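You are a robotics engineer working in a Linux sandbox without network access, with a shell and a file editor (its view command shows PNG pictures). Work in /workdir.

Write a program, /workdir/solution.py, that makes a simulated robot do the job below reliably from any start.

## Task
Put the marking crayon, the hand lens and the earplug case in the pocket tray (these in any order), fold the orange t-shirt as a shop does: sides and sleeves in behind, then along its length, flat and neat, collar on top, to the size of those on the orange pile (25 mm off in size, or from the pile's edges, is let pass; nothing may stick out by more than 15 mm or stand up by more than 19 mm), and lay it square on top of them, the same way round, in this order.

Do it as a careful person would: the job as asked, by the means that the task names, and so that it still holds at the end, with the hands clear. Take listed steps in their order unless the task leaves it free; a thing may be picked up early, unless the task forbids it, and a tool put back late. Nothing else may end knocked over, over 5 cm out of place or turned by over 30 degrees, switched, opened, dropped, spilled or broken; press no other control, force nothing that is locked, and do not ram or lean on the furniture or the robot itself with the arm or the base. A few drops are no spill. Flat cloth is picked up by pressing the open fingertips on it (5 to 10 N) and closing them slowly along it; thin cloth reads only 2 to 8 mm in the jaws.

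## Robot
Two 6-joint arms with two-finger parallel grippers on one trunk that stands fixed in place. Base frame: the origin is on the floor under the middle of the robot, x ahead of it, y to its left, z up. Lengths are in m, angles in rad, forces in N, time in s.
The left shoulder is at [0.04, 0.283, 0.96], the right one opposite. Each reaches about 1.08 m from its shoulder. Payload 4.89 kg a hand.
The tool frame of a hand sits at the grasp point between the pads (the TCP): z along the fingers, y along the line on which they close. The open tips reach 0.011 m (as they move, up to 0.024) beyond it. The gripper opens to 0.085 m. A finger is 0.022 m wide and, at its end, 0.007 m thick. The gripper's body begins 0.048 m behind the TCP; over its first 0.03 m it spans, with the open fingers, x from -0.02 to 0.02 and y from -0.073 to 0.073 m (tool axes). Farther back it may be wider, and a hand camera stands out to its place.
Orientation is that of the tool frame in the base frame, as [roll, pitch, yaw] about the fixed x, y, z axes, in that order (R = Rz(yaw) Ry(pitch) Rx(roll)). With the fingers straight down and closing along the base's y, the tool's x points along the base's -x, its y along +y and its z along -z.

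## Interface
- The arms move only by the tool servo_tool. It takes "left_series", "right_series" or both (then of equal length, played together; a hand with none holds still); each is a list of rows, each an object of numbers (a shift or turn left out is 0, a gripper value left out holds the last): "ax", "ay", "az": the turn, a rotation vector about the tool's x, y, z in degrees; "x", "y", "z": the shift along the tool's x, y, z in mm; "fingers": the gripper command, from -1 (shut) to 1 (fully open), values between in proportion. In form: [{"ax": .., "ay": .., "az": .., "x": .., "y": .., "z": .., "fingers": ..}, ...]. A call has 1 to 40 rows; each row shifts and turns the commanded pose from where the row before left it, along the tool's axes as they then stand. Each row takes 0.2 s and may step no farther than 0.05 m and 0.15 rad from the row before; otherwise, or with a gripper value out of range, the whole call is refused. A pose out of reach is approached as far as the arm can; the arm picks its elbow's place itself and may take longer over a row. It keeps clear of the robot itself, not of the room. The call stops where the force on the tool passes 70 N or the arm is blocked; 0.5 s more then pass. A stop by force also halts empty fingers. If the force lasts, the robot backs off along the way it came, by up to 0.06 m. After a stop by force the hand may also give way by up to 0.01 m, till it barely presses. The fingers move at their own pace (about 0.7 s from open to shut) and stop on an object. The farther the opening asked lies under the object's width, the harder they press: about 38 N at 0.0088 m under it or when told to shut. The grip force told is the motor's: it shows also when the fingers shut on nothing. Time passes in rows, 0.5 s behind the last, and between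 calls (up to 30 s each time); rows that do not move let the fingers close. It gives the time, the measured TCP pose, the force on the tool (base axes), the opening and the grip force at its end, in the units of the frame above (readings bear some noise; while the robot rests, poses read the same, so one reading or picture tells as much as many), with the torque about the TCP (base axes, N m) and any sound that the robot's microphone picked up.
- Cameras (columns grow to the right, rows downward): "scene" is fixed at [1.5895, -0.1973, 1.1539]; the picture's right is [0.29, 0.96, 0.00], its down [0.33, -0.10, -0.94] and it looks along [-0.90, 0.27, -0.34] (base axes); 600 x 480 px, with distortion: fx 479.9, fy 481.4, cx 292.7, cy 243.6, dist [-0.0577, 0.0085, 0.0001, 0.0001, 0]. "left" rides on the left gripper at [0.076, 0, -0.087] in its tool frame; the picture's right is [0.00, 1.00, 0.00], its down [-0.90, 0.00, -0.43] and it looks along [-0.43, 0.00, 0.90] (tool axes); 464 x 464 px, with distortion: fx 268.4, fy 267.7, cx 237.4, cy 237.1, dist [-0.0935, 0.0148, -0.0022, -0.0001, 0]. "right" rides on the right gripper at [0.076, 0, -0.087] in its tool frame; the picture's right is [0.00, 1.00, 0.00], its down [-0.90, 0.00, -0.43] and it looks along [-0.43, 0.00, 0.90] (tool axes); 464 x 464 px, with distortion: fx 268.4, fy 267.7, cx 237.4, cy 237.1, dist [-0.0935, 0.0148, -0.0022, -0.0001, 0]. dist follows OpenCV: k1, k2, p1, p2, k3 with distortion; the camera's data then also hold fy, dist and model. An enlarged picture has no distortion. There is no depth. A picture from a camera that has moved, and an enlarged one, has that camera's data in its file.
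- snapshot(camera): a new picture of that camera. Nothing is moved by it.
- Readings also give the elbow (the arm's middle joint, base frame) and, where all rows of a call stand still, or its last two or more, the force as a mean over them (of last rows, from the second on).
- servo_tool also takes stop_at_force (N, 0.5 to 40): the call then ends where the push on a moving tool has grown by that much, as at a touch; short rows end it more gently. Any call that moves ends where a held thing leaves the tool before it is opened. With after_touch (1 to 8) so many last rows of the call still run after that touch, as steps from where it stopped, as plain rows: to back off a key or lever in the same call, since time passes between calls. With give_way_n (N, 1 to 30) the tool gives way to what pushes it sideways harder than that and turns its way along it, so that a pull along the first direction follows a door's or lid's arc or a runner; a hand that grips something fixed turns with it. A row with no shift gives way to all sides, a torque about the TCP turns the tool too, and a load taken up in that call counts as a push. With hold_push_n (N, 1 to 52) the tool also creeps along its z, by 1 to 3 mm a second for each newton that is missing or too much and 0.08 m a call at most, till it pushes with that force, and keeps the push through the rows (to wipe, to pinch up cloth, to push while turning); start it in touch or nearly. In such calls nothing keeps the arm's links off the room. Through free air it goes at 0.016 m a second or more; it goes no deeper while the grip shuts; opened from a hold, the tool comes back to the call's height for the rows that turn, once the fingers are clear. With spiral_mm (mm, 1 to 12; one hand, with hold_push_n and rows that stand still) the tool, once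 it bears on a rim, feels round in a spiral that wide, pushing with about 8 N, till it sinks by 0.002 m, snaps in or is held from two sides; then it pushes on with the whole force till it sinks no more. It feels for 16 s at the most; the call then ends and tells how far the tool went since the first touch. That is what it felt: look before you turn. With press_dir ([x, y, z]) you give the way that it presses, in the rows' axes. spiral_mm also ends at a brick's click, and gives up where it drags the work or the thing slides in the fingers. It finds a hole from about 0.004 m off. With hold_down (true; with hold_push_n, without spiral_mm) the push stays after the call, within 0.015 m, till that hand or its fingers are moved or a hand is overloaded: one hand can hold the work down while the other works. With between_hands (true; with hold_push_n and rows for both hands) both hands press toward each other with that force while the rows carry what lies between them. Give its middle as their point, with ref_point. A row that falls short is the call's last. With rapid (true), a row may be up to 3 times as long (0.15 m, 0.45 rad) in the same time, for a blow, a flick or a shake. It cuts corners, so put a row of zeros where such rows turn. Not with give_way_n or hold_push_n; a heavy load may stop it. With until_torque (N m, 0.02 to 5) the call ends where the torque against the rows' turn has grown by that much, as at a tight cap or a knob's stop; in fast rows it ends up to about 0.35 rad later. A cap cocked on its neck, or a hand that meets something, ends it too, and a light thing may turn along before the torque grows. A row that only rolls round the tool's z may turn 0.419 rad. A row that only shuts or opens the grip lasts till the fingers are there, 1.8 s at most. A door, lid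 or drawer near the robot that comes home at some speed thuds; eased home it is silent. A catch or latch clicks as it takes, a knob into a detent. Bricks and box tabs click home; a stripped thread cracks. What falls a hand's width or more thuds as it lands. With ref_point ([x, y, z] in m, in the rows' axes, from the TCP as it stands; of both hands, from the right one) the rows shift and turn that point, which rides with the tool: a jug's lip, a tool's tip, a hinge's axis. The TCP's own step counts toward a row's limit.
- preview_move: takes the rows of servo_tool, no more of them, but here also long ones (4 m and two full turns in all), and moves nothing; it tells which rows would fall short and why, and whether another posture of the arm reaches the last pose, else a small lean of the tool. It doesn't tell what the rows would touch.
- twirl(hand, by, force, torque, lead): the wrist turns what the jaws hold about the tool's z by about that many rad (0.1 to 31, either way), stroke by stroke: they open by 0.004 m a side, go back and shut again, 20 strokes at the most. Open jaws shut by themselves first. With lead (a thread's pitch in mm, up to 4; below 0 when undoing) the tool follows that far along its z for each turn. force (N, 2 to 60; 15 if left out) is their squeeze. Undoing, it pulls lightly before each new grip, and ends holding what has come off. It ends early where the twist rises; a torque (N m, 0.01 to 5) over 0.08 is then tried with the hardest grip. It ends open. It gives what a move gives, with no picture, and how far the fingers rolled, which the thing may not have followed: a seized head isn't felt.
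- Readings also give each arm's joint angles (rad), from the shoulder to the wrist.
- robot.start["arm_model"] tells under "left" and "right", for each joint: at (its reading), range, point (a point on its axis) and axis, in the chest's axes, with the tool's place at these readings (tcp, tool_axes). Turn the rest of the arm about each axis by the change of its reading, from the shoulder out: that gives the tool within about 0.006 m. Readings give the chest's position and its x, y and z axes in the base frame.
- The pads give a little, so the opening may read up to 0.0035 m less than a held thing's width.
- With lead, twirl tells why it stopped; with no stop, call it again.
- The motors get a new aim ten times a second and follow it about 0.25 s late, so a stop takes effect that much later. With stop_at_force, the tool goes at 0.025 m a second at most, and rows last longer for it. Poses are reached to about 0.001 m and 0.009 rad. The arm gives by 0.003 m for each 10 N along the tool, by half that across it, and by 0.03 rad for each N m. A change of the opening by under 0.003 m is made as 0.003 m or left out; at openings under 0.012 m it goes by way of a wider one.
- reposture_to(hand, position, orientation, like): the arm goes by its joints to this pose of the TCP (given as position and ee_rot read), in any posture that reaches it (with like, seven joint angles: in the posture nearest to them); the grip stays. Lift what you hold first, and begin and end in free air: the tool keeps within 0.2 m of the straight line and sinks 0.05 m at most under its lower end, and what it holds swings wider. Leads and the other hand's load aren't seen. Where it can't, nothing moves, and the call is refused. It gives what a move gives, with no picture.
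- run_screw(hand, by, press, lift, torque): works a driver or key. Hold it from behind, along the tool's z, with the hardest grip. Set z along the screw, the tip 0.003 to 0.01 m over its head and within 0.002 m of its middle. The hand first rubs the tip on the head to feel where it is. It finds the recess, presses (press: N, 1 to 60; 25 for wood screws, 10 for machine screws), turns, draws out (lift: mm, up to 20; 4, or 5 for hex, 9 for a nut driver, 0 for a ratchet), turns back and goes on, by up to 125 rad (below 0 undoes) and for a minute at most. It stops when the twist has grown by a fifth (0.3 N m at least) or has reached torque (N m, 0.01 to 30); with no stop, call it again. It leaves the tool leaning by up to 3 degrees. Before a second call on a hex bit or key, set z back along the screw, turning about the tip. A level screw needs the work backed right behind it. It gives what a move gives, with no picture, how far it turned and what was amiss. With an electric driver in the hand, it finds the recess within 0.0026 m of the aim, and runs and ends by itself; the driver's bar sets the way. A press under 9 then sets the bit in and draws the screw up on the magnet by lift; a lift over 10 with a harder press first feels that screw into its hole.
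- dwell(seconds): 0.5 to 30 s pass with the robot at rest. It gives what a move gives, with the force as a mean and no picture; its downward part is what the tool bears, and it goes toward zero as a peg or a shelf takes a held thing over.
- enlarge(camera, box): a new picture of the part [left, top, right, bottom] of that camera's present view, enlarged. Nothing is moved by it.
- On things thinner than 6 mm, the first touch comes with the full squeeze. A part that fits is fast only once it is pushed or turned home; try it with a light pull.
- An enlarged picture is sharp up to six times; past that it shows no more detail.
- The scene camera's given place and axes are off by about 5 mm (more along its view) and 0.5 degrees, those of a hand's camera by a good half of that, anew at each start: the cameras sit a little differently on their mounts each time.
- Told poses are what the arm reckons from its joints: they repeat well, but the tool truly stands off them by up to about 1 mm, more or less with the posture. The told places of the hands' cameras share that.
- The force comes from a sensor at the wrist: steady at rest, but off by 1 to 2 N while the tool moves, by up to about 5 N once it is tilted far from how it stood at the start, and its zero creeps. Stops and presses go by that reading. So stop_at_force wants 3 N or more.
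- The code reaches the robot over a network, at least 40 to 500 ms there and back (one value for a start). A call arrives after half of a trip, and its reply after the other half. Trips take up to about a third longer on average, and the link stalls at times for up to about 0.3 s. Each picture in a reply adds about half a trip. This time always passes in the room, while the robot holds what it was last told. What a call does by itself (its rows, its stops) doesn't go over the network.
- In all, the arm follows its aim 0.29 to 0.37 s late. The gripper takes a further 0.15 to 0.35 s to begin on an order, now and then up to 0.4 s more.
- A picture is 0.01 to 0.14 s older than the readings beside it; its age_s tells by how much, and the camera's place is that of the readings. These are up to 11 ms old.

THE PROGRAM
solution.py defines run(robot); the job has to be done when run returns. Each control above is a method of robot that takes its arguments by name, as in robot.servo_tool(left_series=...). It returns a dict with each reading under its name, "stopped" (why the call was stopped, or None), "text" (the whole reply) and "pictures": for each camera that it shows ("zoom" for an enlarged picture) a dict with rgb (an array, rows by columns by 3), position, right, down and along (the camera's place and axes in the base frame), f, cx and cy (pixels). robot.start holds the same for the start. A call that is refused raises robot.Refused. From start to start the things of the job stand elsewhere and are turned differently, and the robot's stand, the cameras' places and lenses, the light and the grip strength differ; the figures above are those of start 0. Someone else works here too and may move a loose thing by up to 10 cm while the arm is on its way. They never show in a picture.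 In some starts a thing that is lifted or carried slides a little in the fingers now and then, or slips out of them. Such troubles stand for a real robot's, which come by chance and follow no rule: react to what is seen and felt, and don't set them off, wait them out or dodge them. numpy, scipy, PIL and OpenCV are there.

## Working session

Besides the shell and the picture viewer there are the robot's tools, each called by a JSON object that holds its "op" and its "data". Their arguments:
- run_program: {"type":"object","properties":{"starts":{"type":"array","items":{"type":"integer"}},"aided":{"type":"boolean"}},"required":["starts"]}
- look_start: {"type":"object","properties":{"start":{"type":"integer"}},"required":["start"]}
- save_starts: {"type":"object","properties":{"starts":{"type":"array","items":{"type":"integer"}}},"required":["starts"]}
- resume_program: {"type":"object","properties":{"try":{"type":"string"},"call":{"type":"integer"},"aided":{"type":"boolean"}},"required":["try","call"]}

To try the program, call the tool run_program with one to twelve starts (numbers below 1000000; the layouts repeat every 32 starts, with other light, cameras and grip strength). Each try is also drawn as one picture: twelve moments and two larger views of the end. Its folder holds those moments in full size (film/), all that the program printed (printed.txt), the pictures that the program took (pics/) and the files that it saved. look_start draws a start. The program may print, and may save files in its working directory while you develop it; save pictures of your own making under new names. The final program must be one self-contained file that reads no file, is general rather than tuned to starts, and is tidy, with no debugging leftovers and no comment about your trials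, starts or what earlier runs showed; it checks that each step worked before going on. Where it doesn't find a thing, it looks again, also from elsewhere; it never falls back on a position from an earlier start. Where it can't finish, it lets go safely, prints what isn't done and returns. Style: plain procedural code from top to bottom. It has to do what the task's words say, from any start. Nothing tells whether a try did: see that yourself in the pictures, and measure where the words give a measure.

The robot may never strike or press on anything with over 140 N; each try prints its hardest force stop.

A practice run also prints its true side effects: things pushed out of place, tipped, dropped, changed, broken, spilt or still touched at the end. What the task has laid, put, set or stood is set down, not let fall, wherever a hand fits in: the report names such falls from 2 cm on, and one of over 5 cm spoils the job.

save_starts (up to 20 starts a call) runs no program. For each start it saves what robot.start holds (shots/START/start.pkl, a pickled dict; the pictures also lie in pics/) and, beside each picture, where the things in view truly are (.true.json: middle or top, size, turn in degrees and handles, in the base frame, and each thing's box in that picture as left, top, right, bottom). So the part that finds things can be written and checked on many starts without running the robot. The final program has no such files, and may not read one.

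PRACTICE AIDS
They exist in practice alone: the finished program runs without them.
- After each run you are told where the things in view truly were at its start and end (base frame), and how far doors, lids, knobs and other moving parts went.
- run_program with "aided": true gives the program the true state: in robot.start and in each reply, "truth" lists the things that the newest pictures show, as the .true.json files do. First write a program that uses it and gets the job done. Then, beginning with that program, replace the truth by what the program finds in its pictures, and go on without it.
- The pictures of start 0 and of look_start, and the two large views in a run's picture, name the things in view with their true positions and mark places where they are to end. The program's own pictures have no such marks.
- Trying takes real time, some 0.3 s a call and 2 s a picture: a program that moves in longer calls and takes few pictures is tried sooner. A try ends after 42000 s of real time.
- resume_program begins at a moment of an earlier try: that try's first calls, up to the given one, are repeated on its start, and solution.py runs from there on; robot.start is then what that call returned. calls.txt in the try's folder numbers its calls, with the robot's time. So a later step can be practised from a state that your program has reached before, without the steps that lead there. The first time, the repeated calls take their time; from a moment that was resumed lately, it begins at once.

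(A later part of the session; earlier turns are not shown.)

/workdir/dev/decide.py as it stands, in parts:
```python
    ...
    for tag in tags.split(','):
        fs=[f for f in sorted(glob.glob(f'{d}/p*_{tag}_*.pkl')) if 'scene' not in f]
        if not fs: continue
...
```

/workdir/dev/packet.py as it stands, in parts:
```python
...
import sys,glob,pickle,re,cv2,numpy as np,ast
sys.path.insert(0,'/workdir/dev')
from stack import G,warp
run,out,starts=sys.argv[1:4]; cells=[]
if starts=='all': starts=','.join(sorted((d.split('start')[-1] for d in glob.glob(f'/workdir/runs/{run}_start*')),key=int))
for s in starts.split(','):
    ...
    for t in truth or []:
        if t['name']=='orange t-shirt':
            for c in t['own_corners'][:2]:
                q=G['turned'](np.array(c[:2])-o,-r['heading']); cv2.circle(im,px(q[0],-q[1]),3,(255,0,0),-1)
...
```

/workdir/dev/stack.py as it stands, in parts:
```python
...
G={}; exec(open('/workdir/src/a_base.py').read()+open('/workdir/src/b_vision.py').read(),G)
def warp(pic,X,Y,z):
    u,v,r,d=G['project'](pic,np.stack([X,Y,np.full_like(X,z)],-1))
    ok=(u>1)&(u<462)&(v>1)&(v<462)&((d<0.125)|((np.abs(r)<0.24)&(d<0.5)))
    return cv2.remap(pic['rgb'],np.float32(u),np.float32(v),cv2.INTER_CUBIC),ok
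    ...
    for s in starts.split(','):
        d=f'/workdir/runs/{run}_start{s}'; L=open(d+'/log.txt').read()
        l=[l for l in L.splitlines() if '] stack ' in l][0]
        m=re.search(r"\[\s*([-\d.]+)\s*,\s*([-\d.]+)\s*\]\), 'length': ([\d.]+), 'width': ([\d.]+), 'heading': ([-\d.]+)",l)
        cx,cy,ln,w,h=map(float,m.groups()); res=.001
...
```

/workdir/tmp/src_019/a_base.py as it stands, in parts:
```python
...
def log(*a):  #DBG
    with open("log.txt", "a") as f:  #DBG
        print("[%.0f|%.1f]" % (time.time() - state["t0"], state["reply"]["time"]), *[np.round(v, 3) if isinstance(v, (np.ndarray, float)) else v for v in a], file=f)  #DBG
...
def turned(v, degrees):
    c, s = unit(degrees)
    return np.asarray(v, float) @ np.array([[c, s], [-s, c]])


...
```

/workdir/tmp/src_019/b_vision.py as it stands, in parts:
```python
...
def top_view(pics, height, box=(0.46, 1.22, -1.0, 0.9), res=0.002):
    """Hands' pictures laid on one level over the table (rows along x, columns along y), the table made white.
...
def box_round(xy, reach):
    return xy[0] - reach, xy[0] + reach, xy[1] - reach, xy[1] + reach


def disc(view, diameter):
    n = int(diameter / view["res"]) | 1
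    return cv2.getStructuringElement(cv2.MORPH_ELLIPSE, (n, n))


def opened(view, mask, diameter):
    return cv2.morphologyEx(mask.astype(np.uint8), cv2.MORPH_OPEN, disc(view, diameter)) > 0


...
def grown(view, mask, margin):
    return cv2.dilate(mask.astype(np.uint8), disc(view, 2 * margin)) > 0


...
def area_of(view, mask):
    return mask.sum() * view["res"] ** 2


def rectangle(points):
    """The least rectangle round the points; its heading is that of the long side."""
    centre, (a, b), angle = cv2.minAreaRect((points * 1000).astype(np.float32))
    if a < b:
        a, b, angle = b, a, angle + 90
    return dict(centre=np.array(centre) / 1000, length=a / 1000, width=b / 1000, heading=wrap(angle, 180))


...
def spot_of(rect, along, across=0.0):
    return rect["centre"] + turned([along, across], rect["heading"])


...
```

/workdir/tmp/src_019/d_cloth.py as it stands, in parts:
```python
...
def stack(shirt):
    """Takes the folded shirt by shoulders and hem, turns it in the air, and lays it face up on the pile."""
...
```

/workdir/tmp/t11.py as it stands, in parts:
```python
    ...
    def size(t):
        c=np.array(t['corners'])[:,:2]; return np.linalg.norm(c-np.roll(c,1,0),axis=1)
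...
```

View /workdir/tmp/a.png

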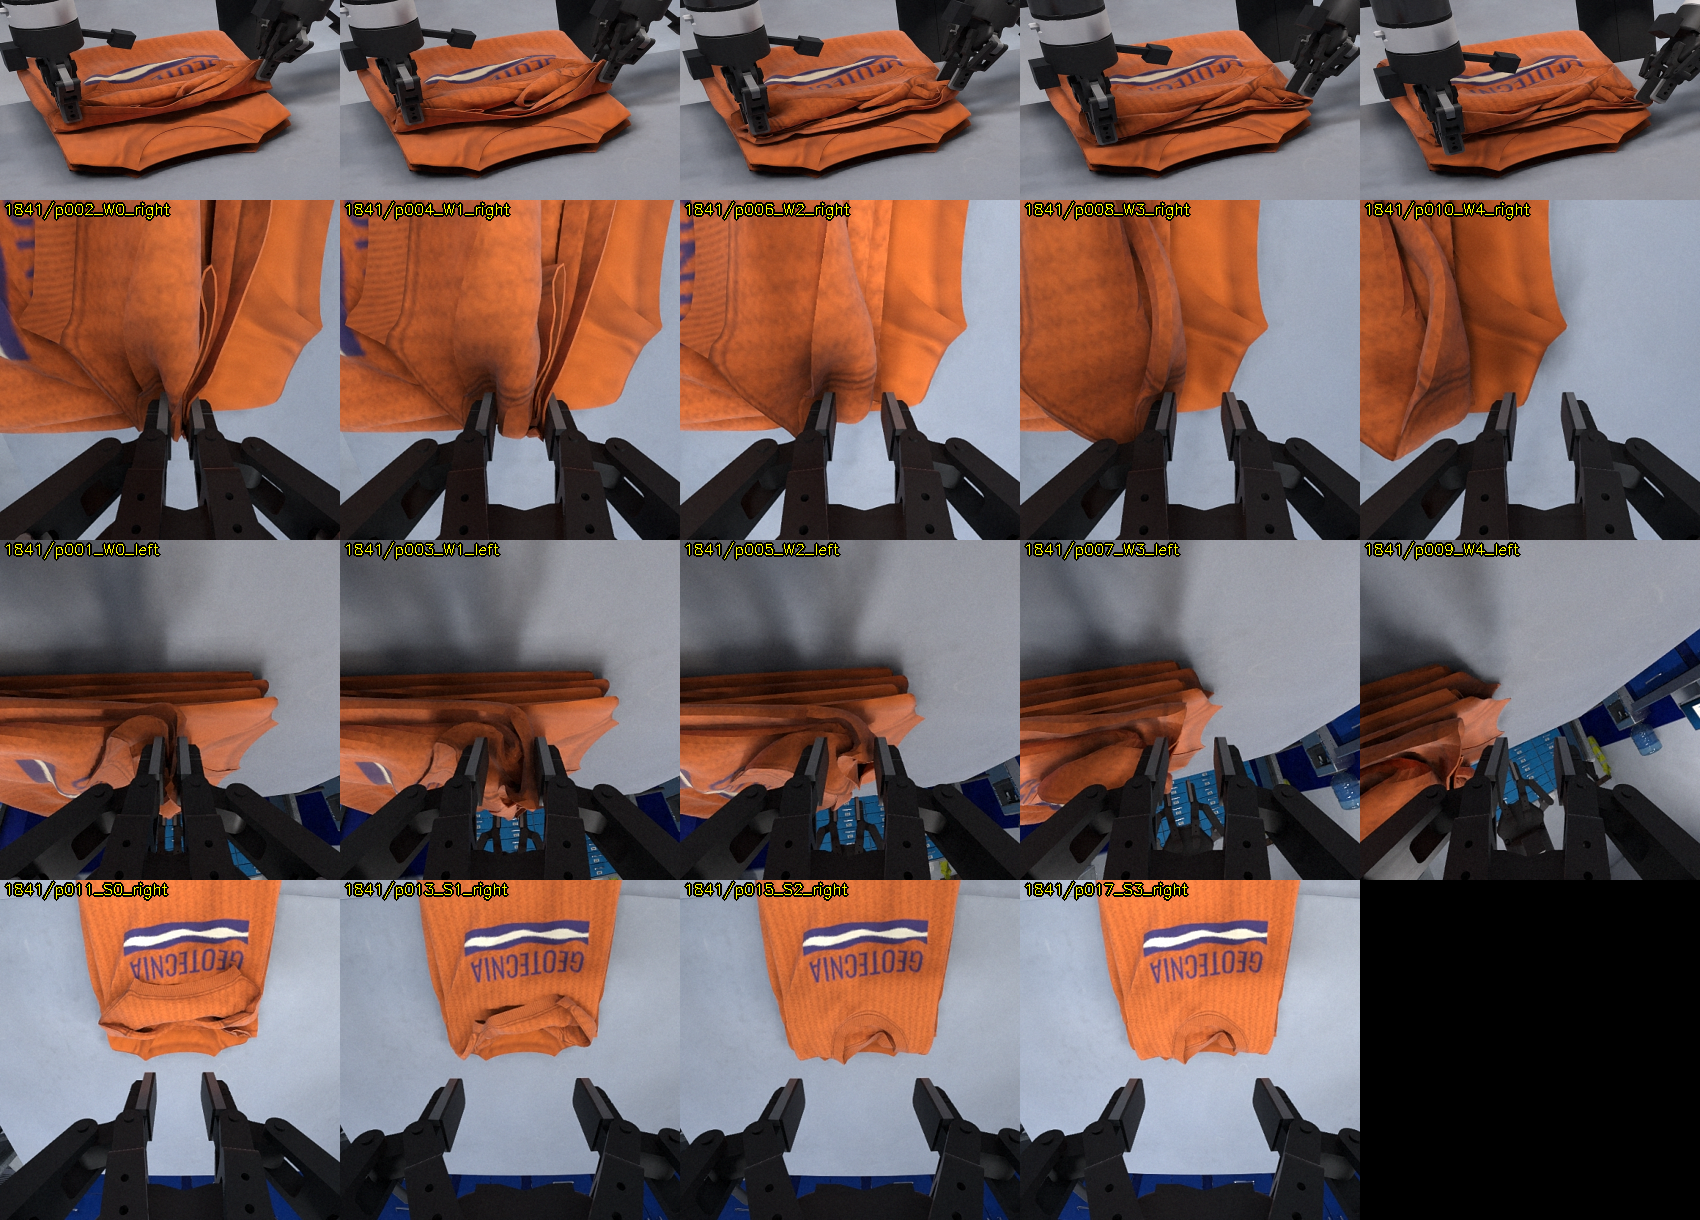

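```bash
cd /workdir; cat > dev/judge.py <<'EOF'
"""python3 dev/judge.py RUN [tag]: true shirt corners in the frame of the pile's top body"""
import sys,glob,pickle,re,numpy as np
sys.path.insert(0,'/workdir/dev')
from stack import G
run=sys.argv[1]; tag=sys.argv[2] if len(sys.argv)>2 else 'S1'
for d in sorted(glob.glob(f'/workdir/runs/{run}_start*'),key=lambda d:int(d.split('start')[-1])):
    fs=sorted(glob.glob(f'{d}/p*_{tag}_*.pkl'))
    if not fs: continue
    allf=sorted(glob.glob(f'{d}/p*.pkl')); sh=None; pile=None
    for f in allf[:allf.index(fs[-1])+1][::-1]:
        T=pickle.load(open(f,'rb'))[1] or []
        sh=sh or next((t for t in T if t['name']=='orange t-shirt'),None)
        pile=next((t for t in T if t['name']=='folded orange t-shirt' and t['centre'][2]>.76),None)
        if pile: break
    l=[l for l in open(d+'/log.txt') if '] stack ' in l][0]
    m=re.search(r"\[\s*([-\d.]+)\s*,\s*([-\d.]+)\s*\]\), 'length': ([\d.]+), 'width': ([\d.]+), 'heading': ([-\d.]+)",l); cx,cy,ln,w,h=map(float,m.groups())
    o,hh=np.array(pile['centre'][:2]),pile['yaw']+90
    loc=lambda p:np.round(G['turned'](np.array(p)[...,:2]-o,-hh)*1000).astype(int)
    c=loc(sh['corners']); c=c[np.lexsort((c[:,1],c[:,0]>0))]
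    print(d.split('start')[-1],f[-22:-4].split('/')[-1],'meas',loc([cx,cy]),round(h-hh,1),'corners',c.tolist(),'neck',loc(sh['neck']),'hem',loc(sh['own_corners'])[:2,0],'top',sh['top_z'])
EOF
python3 dev/judge.py 019; python3 dev/judge.py 020 S3;  python3 dev/judge.py 015
```

```text
1541 p059_S1_scene meas [-10   2] -0.7 corners [[-182, -116], [-173, 146], [154, -122], [163, 139]] neck [156  30] hem [107  78] top 0.818
1570 p056_S1_scene meas [-14  -1] -0.8 corners [[-177, -130], [-178, 144], [153, -125], [154, 133]] neck [162  12] hem [112  93] top 0.811
1616 p063_S1_scene meas [-13   2] -0.9 corners [[-67, -119], [-87, 139], [236, -91], [245, 77]] neck [225  -2] hem [110  93] top 0.847
1650 p059_S1_scene meas [-19  -3] -1.1 corners [[-191, -132], [-177, 150], [139, -127], [148, 113]] neck [136  -8] hem [123  55] top 0.819
1668 p060_S1_scene meas [-27   0] -0.1 corners [[-190, -153], [-193, 147], [128, -134], [134, 120]] neck [138  20] hem [118  74] top 0.815
1703 p061_S1_scene meas [-10  -2] -0.8 corners [[-169, -126], [-173, 142], [158, -124], [161, 126]] neck [151  24] hem [96 83] top 0.819
1731 p061_S1_scene meas [-15   8] 0.7 corners [[-156, -130], [-179, 139], [173, -103], [163, 140]] neck [154  30] hem [88 59] top 0.819
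1768 p060_S1_scene meas [-13  -2] -0.7 corners [[-185, -114], [-170, 160], [158, -120], [160, 131]] neck [160  -4] hem [109  95] top 0.814
1820 p065_S1_scene meas [-11  -1] -0.2 corners [[-174, -59], [-175, 173], [154, -129], [169, 126]] neck [163  14] hem [ 112 -124] top 0.844
1841 p073_S1_scene meas [-17   3] -0.2 corners [[-68, -143], [-86, 162], [186, -118], [202, 130]] neck [187  18] hem [133  90] top 0.848
1856 p055_S1_scene meas [-14   0] 0.0 corners [[-175, -95], [-165, 147], [162, -125], [159, 127]] neck [132  13] hem [98 75] top 0.819
1902 p054_S1_scene meas [-8 -2] -1.4 corners [[-151, -129], [-154, 143], [195, -118], [171, 136]] neck [155  39] hem [143  50] top 0.824
1841 p018_S3_scene meas [-17   3] -0.2 corners [[-175, -137], [-172, 161], [157, -119], [153, 128]] neck [131  33] hem [126  84] top 0.817
1154 p085_S1_scene meas [-11   0] -0.2 corners [[-161, -149], [-173, 124], [149, -119], [125, 120]] neck [73 10] hem [100  69] top 0.846
1187 p071_S1_scene meas [-15  -3] -0.0 corners [[-151, -144], [-172, 125], [158, -129], [123, 132]] neck [132  12] hem [115 103] top 0.824
1220 p056_S1_scene meas [-7 -2] -1.0 corners [[-154, -130], [-162, 152], [147, -123], [152, 130]] neck [156  20] hem [141  96] top 0.825
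1287 p060_S1_scene meas [-16  -1] -0.3 corners [[-165, -137], [-196, 131], [152, -114], [145, 129]] neck [153  16] hem [ 87 111] top 0.825
1321 p055_S1_scene meas [-20   3] -0.4 corners [[-164, -137], [-179, 146], [152, -112], [124, 122]] neck [87 12] hem [115  65] top 0.832
1354 p048_S1_scene meas [-9  2] -0.1 corners [[-152, -122], [-165, 147], [115, -124], [133, 135]] neck [70 24] hem [115  84] top 0.85
1387 p057_S1_scene meas [-16  -1] -0.4 corners [[-171, -126], [-174, 147], [147, -140], [153, 118]] neck [157   7] hem [123  90] top 0.818
1420 p056_S1_scene meas [-10   2] -0.7 corners [[-150, -155], [-184, 124], [161, -117], [119, 127]] neck [124  36] hem [75 50] top 0.843
1458 p086_S1_scene meas [-20   0] -0.6 corners [[-170, -150], [-179, 142], [157, -133], [115, 123]] neck [86  2] hem [111  87] top 0.825
1532 p071_S1_scene meas [-15  -4] -1.2 corners [[-173, -164], [-185, 121], [150, -140], [109, 118]] neck [103   9] hem [111  84] top 0.823
```

```bash
cd /workdir; cat > tmp/t20.py <<'EOF'
import sys,glob,pickle,cv2,numpy as np
sys.path.insert(0,'/workdir/dev')
from stack import G,warp
cells=[]
for s in (1570,1650,1731,1856):
    for f in sorted(glob.glob(f'runs/019_start{s}/p*_right.pkl'))[::-1]:
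        pic,T=pickle.load(open(f,'rb'))
        pile=[t for t in T or [] if t['name']=='folded orange t-shirt']
        if len(pile)==2 and ('_E_right' in f or '_R_' in f) and '_S' not in f and int(f.split('/p')[-1][:3])<int(sorted(glob.glob(f'runs/019_start{s}/p*_P_*'))[0].split('/p')[-1][:3]): break
    top=max(pile,key=lambda t:t['centre'][2]); res=.0008
    A,B=np.meshgrid(np.arange(560)*res-.224,np.arange(430)*res-.172,indexing='ij')
    P=np.array(top['centre'][:2])+G['turned'](np.stack([A,B],-1),top['yaw']+90)
    im=warp(pic,P[...,0],P[...,1],.776)[0][...,::-1].copy()
    cv2.rectangle(im,(int((.172-.143)/res),int((.224-.186)/res)),(int((.172+.143)/res),int((.224+.186)/res)),(255,255,255),1)
    print(f,np.round(pic['position'],2),top['centre']); cells.append(im)
cv2.imwrite('tmp/a.png',np.hstack(cells))
EOF
python3 tmp/t20.py
```

```text
Traceback (most recent call last):
  File "/workdir/tmp/t20.py", line 10, in <module>
    top=max(pile,key=lambda t:t['centre'][2]); res=.0008
ValueError: max() iterable argument is empty
```

View /workdir/tmp/a.png

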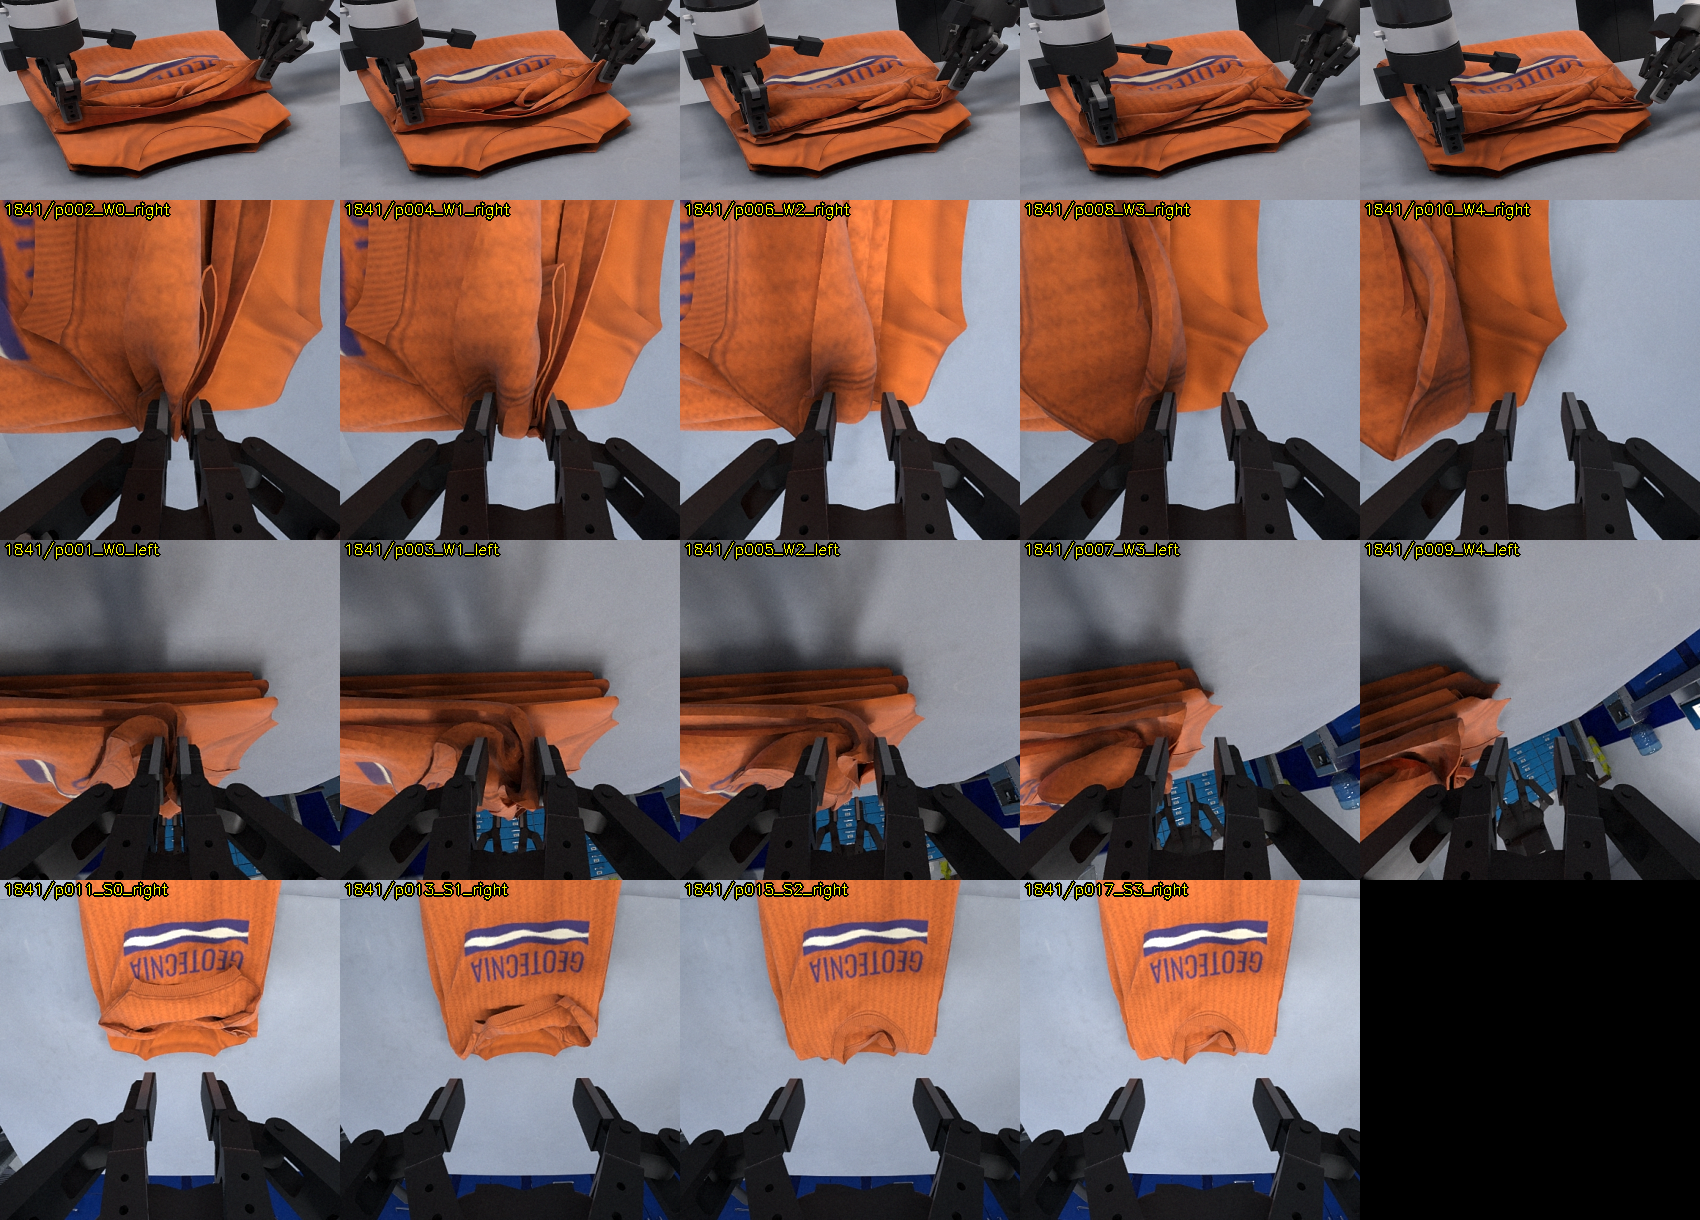

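```bash
cd /workdir; cat > tmp/t20.py <<'EOF'
import sys,glob,pickle,cv2,numpy as np
sys.path.insert(0,'/workdir/dev')
from stack import G,warp
cells=[]
for s in (1570,1650,1731,1856):
    fs=sorted(glob.glob(f'runs/019_start{s}/p*.pkl')); k=[i for i,f in enumerate(fs) if '_P_' in f][0]
    for f in fs[:k][::-1]:
        pic,T=pickle.load(open(f,'rb'))
        pile=[t for t in T or [] if t['name']=='folded orange t-shirt' and t['centre'][2]>.76]
        if pile and 'right' in f: break
    top=pile[0]; res=.001
    A,B=np.meshgrid(np.arange(448)*res-.224,np.arange(344)*res-.172,indexing='ij')
    P=np.array(top['centre'][:2])+G['turned'](np.stack([A,B],-1),top['yaw']+90)
    im=warp(pic,P[...,0],P[...,1],.776)[0][...,::-1].copy()
    cv2.rectangle(im,(int((.172-.143)/res),int((.224-.186)/res)),(int((.172+.143)/res),int((.224+.186)/res)),(255,255,255),1)
    print(f,np.round(pic['position'],2),top['centre']); cells.append(im)
cv2.imwrite('tmp/c.png',np.hstack(cells))
EOF
python3 tmp/t20.py
```

```text
runs/019_start1570/p016_I_right.pkl [ 0.83 -0.18  0.95] [0.799, -0.506, 0.769]
runs/019_start1650/p019_I_right.pkl [ 0.94 -0.37  0.95] [0.879, -0.68, 0.769]
runs/019_start1731/p022_I_right.pkl [ 0.86 -0.31  0.95] [0.833, -0.702, 0.769]
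runs/019_start1856/p016_I_right.pkl [ 0.9  -0.24  0.94] [0.849, -0.543, 0.769]
```

View /workdir/tmp/c.png

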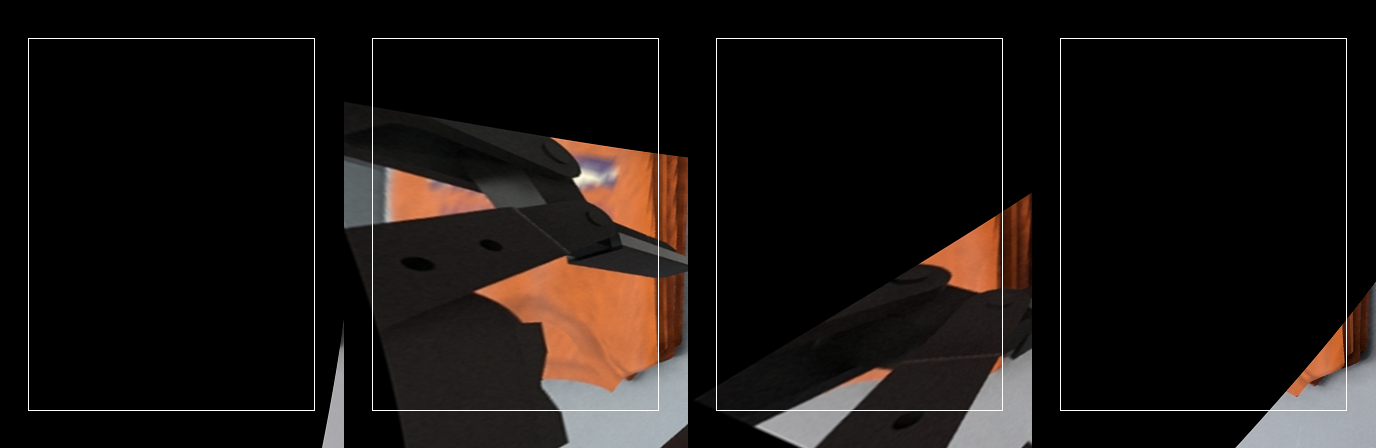

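```bash
cd /workdir; python3 dev/stack.py 015 tmp/a.png 1154,1187,1354,1420,1532 S1; python3 dev/stack.py 019 tmp/b.png 1541,1570,1650,1820,1902 S1; python3 -c "
import cv2,numpy as np
a,b=cv2.imread('tmp/a.png'),cv2.imread('tmp/b.png'); cv2.imwrite('tmp/c.png',cv2.resize(np.vstack([a,b]),None,fx=.72,fy=.72,interpolation=cv2.INTER_AREA))"
```

```text
(no output)
```

View /workdir/tmp/c.png

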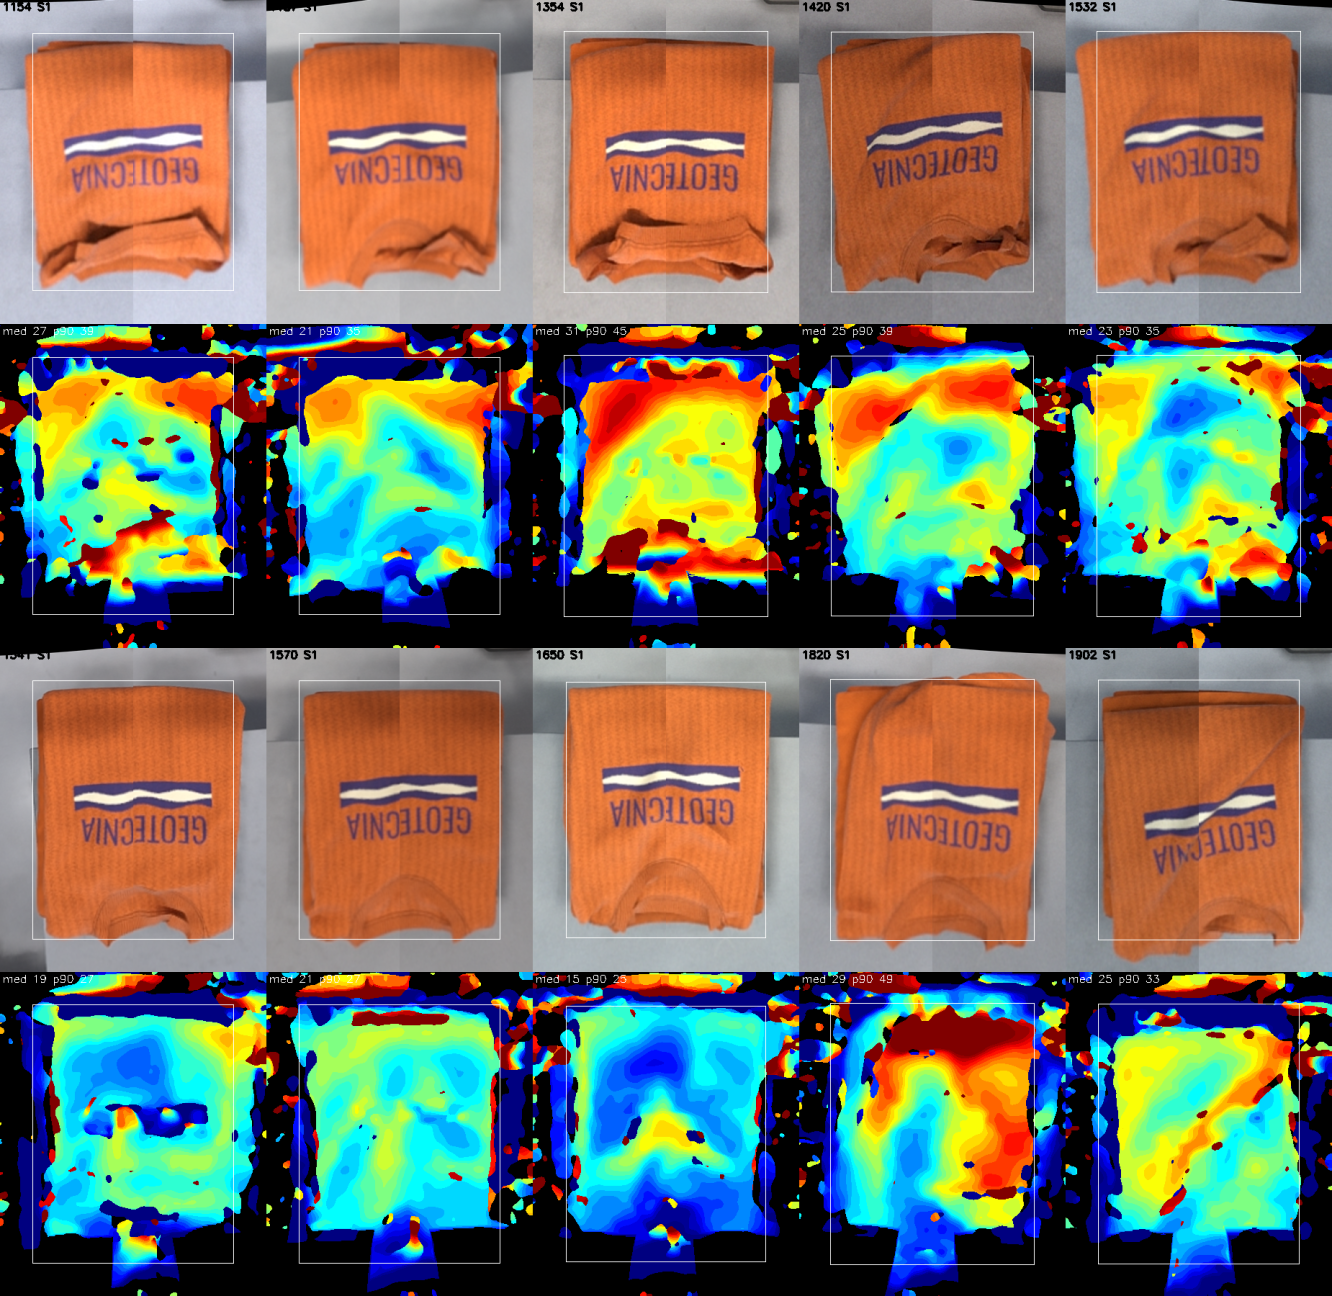

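```bash
cd /workdir; cat > tmp/t21.py <<'EOF'
import sys,glob,pickle,re,cv2,numpy as np
sys.path.insert(0,'/workdir/dev')
from stack import G
globals().update({k:v for k,v in G.items() if not k.startswith('__')})
def creases(pic,pile):
    view = top_view([pic], 0.055, box_round(spot_of(pile, 0.1), 0.18), 0.0015)
    red = np.log(cv2.GaussianBlur(view["rgb"][..., 0], (0, 0), 1) + 0.02)
    dark = cv2.morphologyEx(red, cv2.MORPH_BLACKHAT, disc(view, 0.03))
    along, across = np.moveaxis(turned(view["xy"] - pile["centre"], -pile["heading"]), -1, 0)
    hue_ok = (view["saturation"] > 0.42) & ((view["hue"] < 36) | (view["hue"] > 350))
    cloth = ~grown(view, opened(view, ~hue_ok, 0.003) | ~view["seen"], 0.007)
    out=[]
    for side in (1,-1):
        zone = cloth & (along > 0.04) & (along < 0.175) & (across * side > 0.045) & (across * side < 0.13)
        out.append([round(area_of(view, zone & (dark > t))*1e6) for t in (.2,.3,.45)])
    im=np.clip(view['rgb'][...,::-1]*170,0,255).astype(np.uint8)
    zone = cloth & (along > 0.04) & (along < 0.175) & (np.abs(across) > 0.045) & (np.abs(across) < 0.13)
    im[zone&(dark>.3)]=(0,255,0)
    return out,im[60:200]
cells=[]
for d in sorted(glob.glob('runs/019_start*'))+sorted(glob.glob('runs/020_start*'))+sorted(glob.glob('runs/01[678]_start*')):
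    l=[l for l in open(d+'/log.txt') if '] stack ' in l]
    if not l: continue
    m=re.search(r"\[\s*([-\d.]+)\s*,\s*([-\d.]+)\s*\]\), 'length': ([\d.]+), 'width': ([\d.]+), 'heading': ([-\d.]+)",l[0]); cx,cy,ln,w,h=map(float,m.groups())
    pile=dict(centre=np.array([cx,cy]),heading=h,length=ln,width=w)
    fs=sorted(glob.glob(d+('/p*_S0*_right.pkl' if '019' in d else '/p*_S?_right.pkl')))
    for f in fs[:4]:
        o,im=creases(pickle.load(open(f,'rb'))[0],pile); im=im.copy()
        cv2.putText(im,d[5:8]+' '+d[-4:]+f.split('_')[-2],(2,11),0,.4,(0,0,0),1); cv2.putText(im,'%s %s'%(o[1],o[0]),(2,135),0,.42,(0,0,0),3); cv2.putText(im,'%s %s'%(o[1],o[0]),(2,135),0,.42,(255,255,255),1)
        cells.append(cv2.resize(im,(240,140)))
while len(cells)%6: cells.append(cells[0]*0)
cv2.imwrite('tmp/a.png',np.vstack([np.hstack(cells[i:i+6]) for i in range(0,len(cells),6)]))
EOF
python3 tmp/t21.py
```

```text
(no output)
```

View /workdir/tmp/a.png

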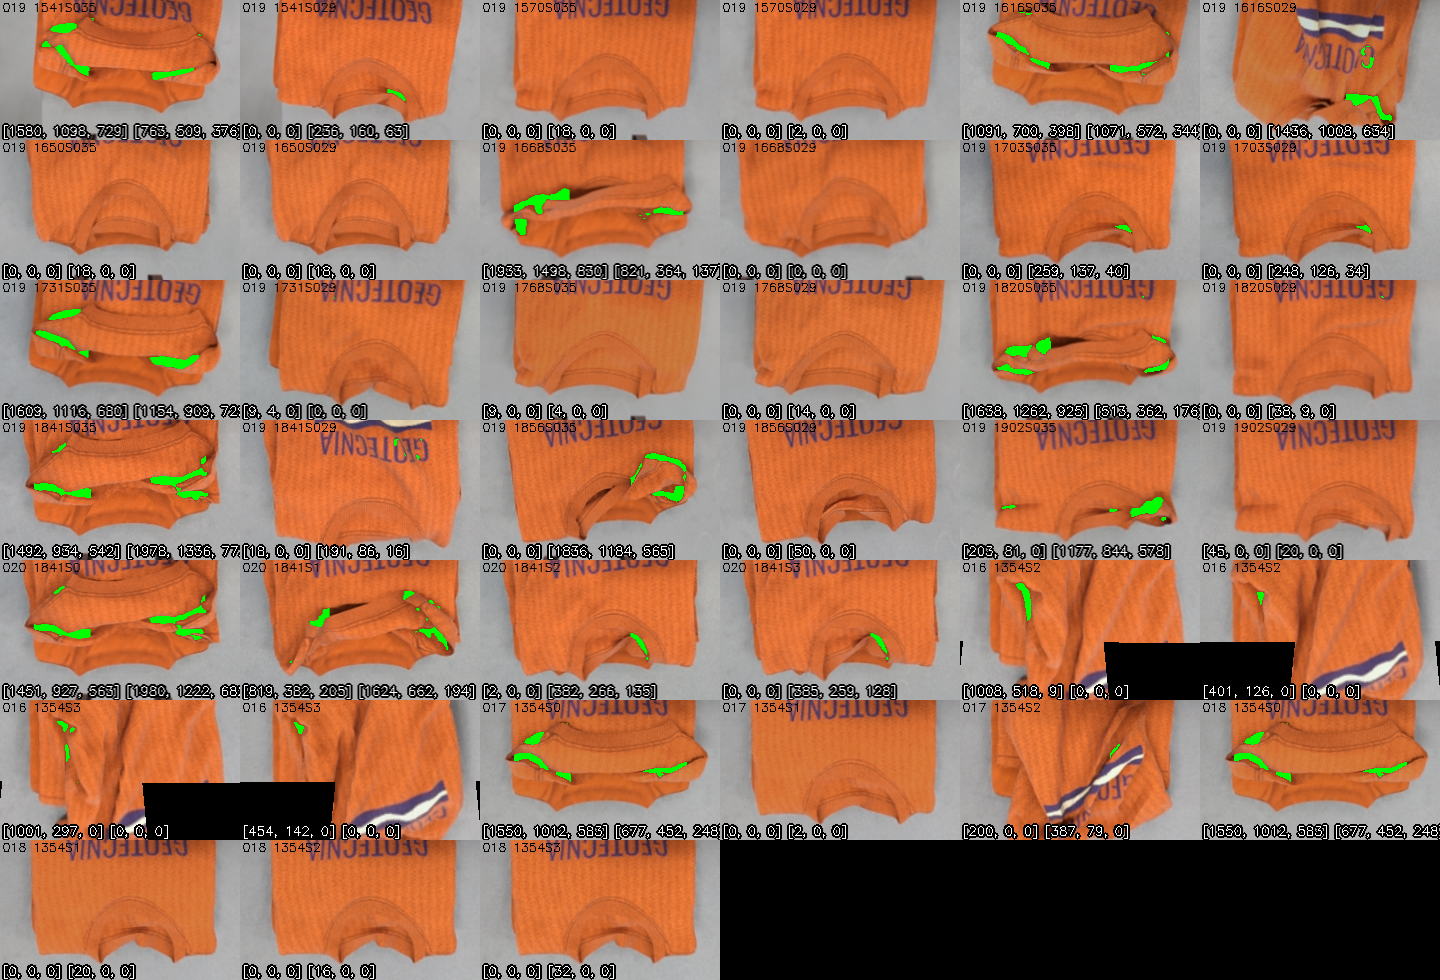

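```bash
cd /workdir; python3 - <<'EOF'
import glob,re,numpy as np
R=[]
for d in sorted(glob.glob('runs/015_start*'))+sorted(glob.glob('runs/019_start*')):
    L=open(d+'/log.txt').read().splitlines()
    h=[l for l in L if '] hang' in l]
    if not h: continue
    pl=[l for l in L if '] places' in l][0]; size=[float(x) for x in re.findall(r"'length': ([\d.]+), 'width': ([\d.]+)",pl)[1]]
    piles=[tuple(map(float,re.search(r"'length': ([\d.]+), 'width': ([\d.]+)",l).groups())) for l in L[:L.index(h[-1])] if '] pile {' in l]
    S=[tuple(map(float,re.search(r"'length': ([\d.]+), 'width': ([\d.]+)",l).groups())) for l in L if '] strip {' in l]
    s=[x for x in S if x[0]>.6][-1]; col=[l for l in L if '] collar' in l][-1].split()[2:4]
    R.append((size[0],s[0],S[-1][0],size[1],s[1],S[-1][1]))
    print(d[5:],'size %.3f x %.3f'%tuple(size),'later',np.round(np.mean(piles,0),3),'strip',s,'packet',S[-1],'L-target %.3f'%(S[-1][0]-size[0]-.02),'collar exp/found',col)
R=np.array(R); print(R.mean(0),R.std(0))
A=np.c_[R[:,0]-R[:,0].mean(),R[:,1]-R[:,1].mean(),np.ones(len(R))]; c=np.linalg.lstsq(A,R[:,2],rcond=None)[0]; print(c,(A@c-R[:,2]).std())
EOF
```

```text
015_start1154 size 0.359 x 0.279 later [0.358 0.278] strip (0.687, 0.271) packet (0.387, 0.277) L-target 0.008 collar exp/found ['-0.468', '-0.514']
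015_start1187 size 0.360 x 0.288 later [0.357 0.278] strip (0.679, 0.275) packet (0.383, 0.274) L-target 0.003 collar exp/found ['-0.35', '-0.385']
015_start1220 size 0.364 x 0.287 later [0.362 0.282] strip (0.687, 0.273) packet (0.38, 0.278) L-target -0.004 collar exp/found ['-0.35', '-0.395']
015_start1287 size 0.361 x 0.293 later [0.36  0.281] strip (0.685, 0.276) packet (0.387, 0.281) L-target 0.006 collar exp/found ['-0.334', '-0.375']
015_start1321 size 0.362 x 0.283 later [0.359 0.28 ] strip (0.689, 0.289) packet (0.394, 0.289) L-target 0.012 collar exp/found ['-0.419', '-0.464']
015_start1354 size 0.367 x 0.286 later [0.365 0.283] strip (0.695, 0.275) packet (0.397, 0.277) L-target 0.010 collar exp/found ['-0.451', '-0.497']
015_start1387 size 0.356 x 0.286 later [0.355 0.276] strip (0.68, 0.277) packet (0.374, 0.277) L-target -0.002 collar exp/found ['-0.355', '-0.384']
015_start1420 size 0.364 x 0.289 later [0.362 0.281] strip (0.697, 0.275) packet (0.396, 0.28) L-target 0.012 collar exp/found ['-0.376', '-0.421']
015_start1458 size 0.358 x 0.288 later [0.357 0.278] strip (0.678, 0.28) packet (0.383, 0.283) L-target 0.005 collar exp/found ['-0.354', '-0.39']
015_start1532 size 0.363 x 0.289 later [0.362 0.282] strip (0.688, 0.293) packet (0.387, 0.295) L-target 0.004 collar exp/found ['-0.371', '-0.414']
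019_start1541 size 0.360 x 0.278 later [0.362 0.279] strip (0.676, 0.272) packet (0.389, 0.273) L-target 0.009 collar exp/found ['-0.503', '-0.556']
019_start1570 size 0.360 x 0.279 later [0.359 0.278] strip (0.686, 0.271) packet (0.382, 0.271) L-target 0.002 collar exp/found ['-0.467', '-0.507']
019_start1616 size 0.360 x 0.283 later [0.357 0.277] strip (0.675, 0.271) packet (0.386, 0.277) L-target 0.006 collar exp/found ['-0.349', '-0.39']
019_start1650 size 0.356 x 0.290 later [0.356 0.276] strip (0.685, 0.274) packet (0.371, 0.282) L-target -0.005 collar exp/found ['-0.345', '-0.377']
019_start1668 size 0.355 x 0.283 later [0.355 0.278] strip (0.68, 0.289) packet (0.381, 0.289) L-target 0.006 collar exp/found ['-0.343', '-0.374']
019_start1703 size 0.366 x 0.295 later [0.364 0.282] strip (0.702, 0.271) packet (0.392, 0.273) L-target 0.006 collar exp/found ['-0.367', '-0.401']
019_start1731 size 0.363 x 0.290 later [0.363 0.282] strip (0.705, 0.276) packet (0.4, 0.276) L-target 0.017 collar exp/found ['-0.371', '-0.419']
019_start1768 size 0.360 x 0.286 later [0.361 0.279] strip (0.684, 0.282) packet (0.378, 0.282) L-target -0.002 collar exp/found ['-0.342', '-0.374']
019_start1820 size 0.365 x 0.290 later [0.364 0.283] strip (0.706, 0.275) packet (0.391, 0.281) L-target 0.006 collar exp/found ['-0.386', '-0.425']
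019_start1841 size 0.364 x 0.285 later [0.361 0.281] strip (0.684, 0.289) packet (0.39, 0.299) L-target 0.006 collar exp/found ['-0.36', '-0.398']
019_start1856 size 0.361 x 0.284 later [0.359 0.28 ] strip (0.691, 0.279) packet (0.389, 0.285) L-target 0.008 collar exp/found ['-0.457', '-0.504']
019_start1902 size 0.365 x 0.280 later [0.361 0.279] strip (0.678, 0.271) packet (0.38, 0.279) L-target -0.005 collar exp/found ['-0.479', '-0.536']
[0.36125929 0.68713636 0.38622727 0.28601562 0.27745455 0.28081818] [0.00322591 0.00881783 0.00720437 0.0042921  0.00663823 0.0069061 ]
[1.00671754 0.29355553 0.38622727] 0.004934588045577484
```

```bash
cd /workdir; python3 - <<'EOF'
s=open('dev/stack.py').read()
s=s.replace("""if '] stack ' in l][0]
""","""if '] stack ' in l][0]
        if tag in('S2','S3'): l=[x for x in L.splitlines() if '] pile {' in x][-1]
""")
open('dev/stack.py','w').write(s)
EOF
python3 dev/stack.py 019 tmp/a.png 1541,1650,1703,1731,1856,1668 S2; python3 dev/stack.py 019 tmp/b.png 1541,1650,1703,1731,1856,1668 S3; python3 -c "
import cv2,numpy as np
a,b=cv2.imread('tmp/a.png'),cv2.imread('tmp/b.png'); cv2.imwrite('tmp/c.png',cv2.resize(np.vstack([a[450:],b[450:],b[:450]]),None,fx=.7,fy=.7,interpolation=cv2.INTER_AREA))"
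```

```text
(no output)
```

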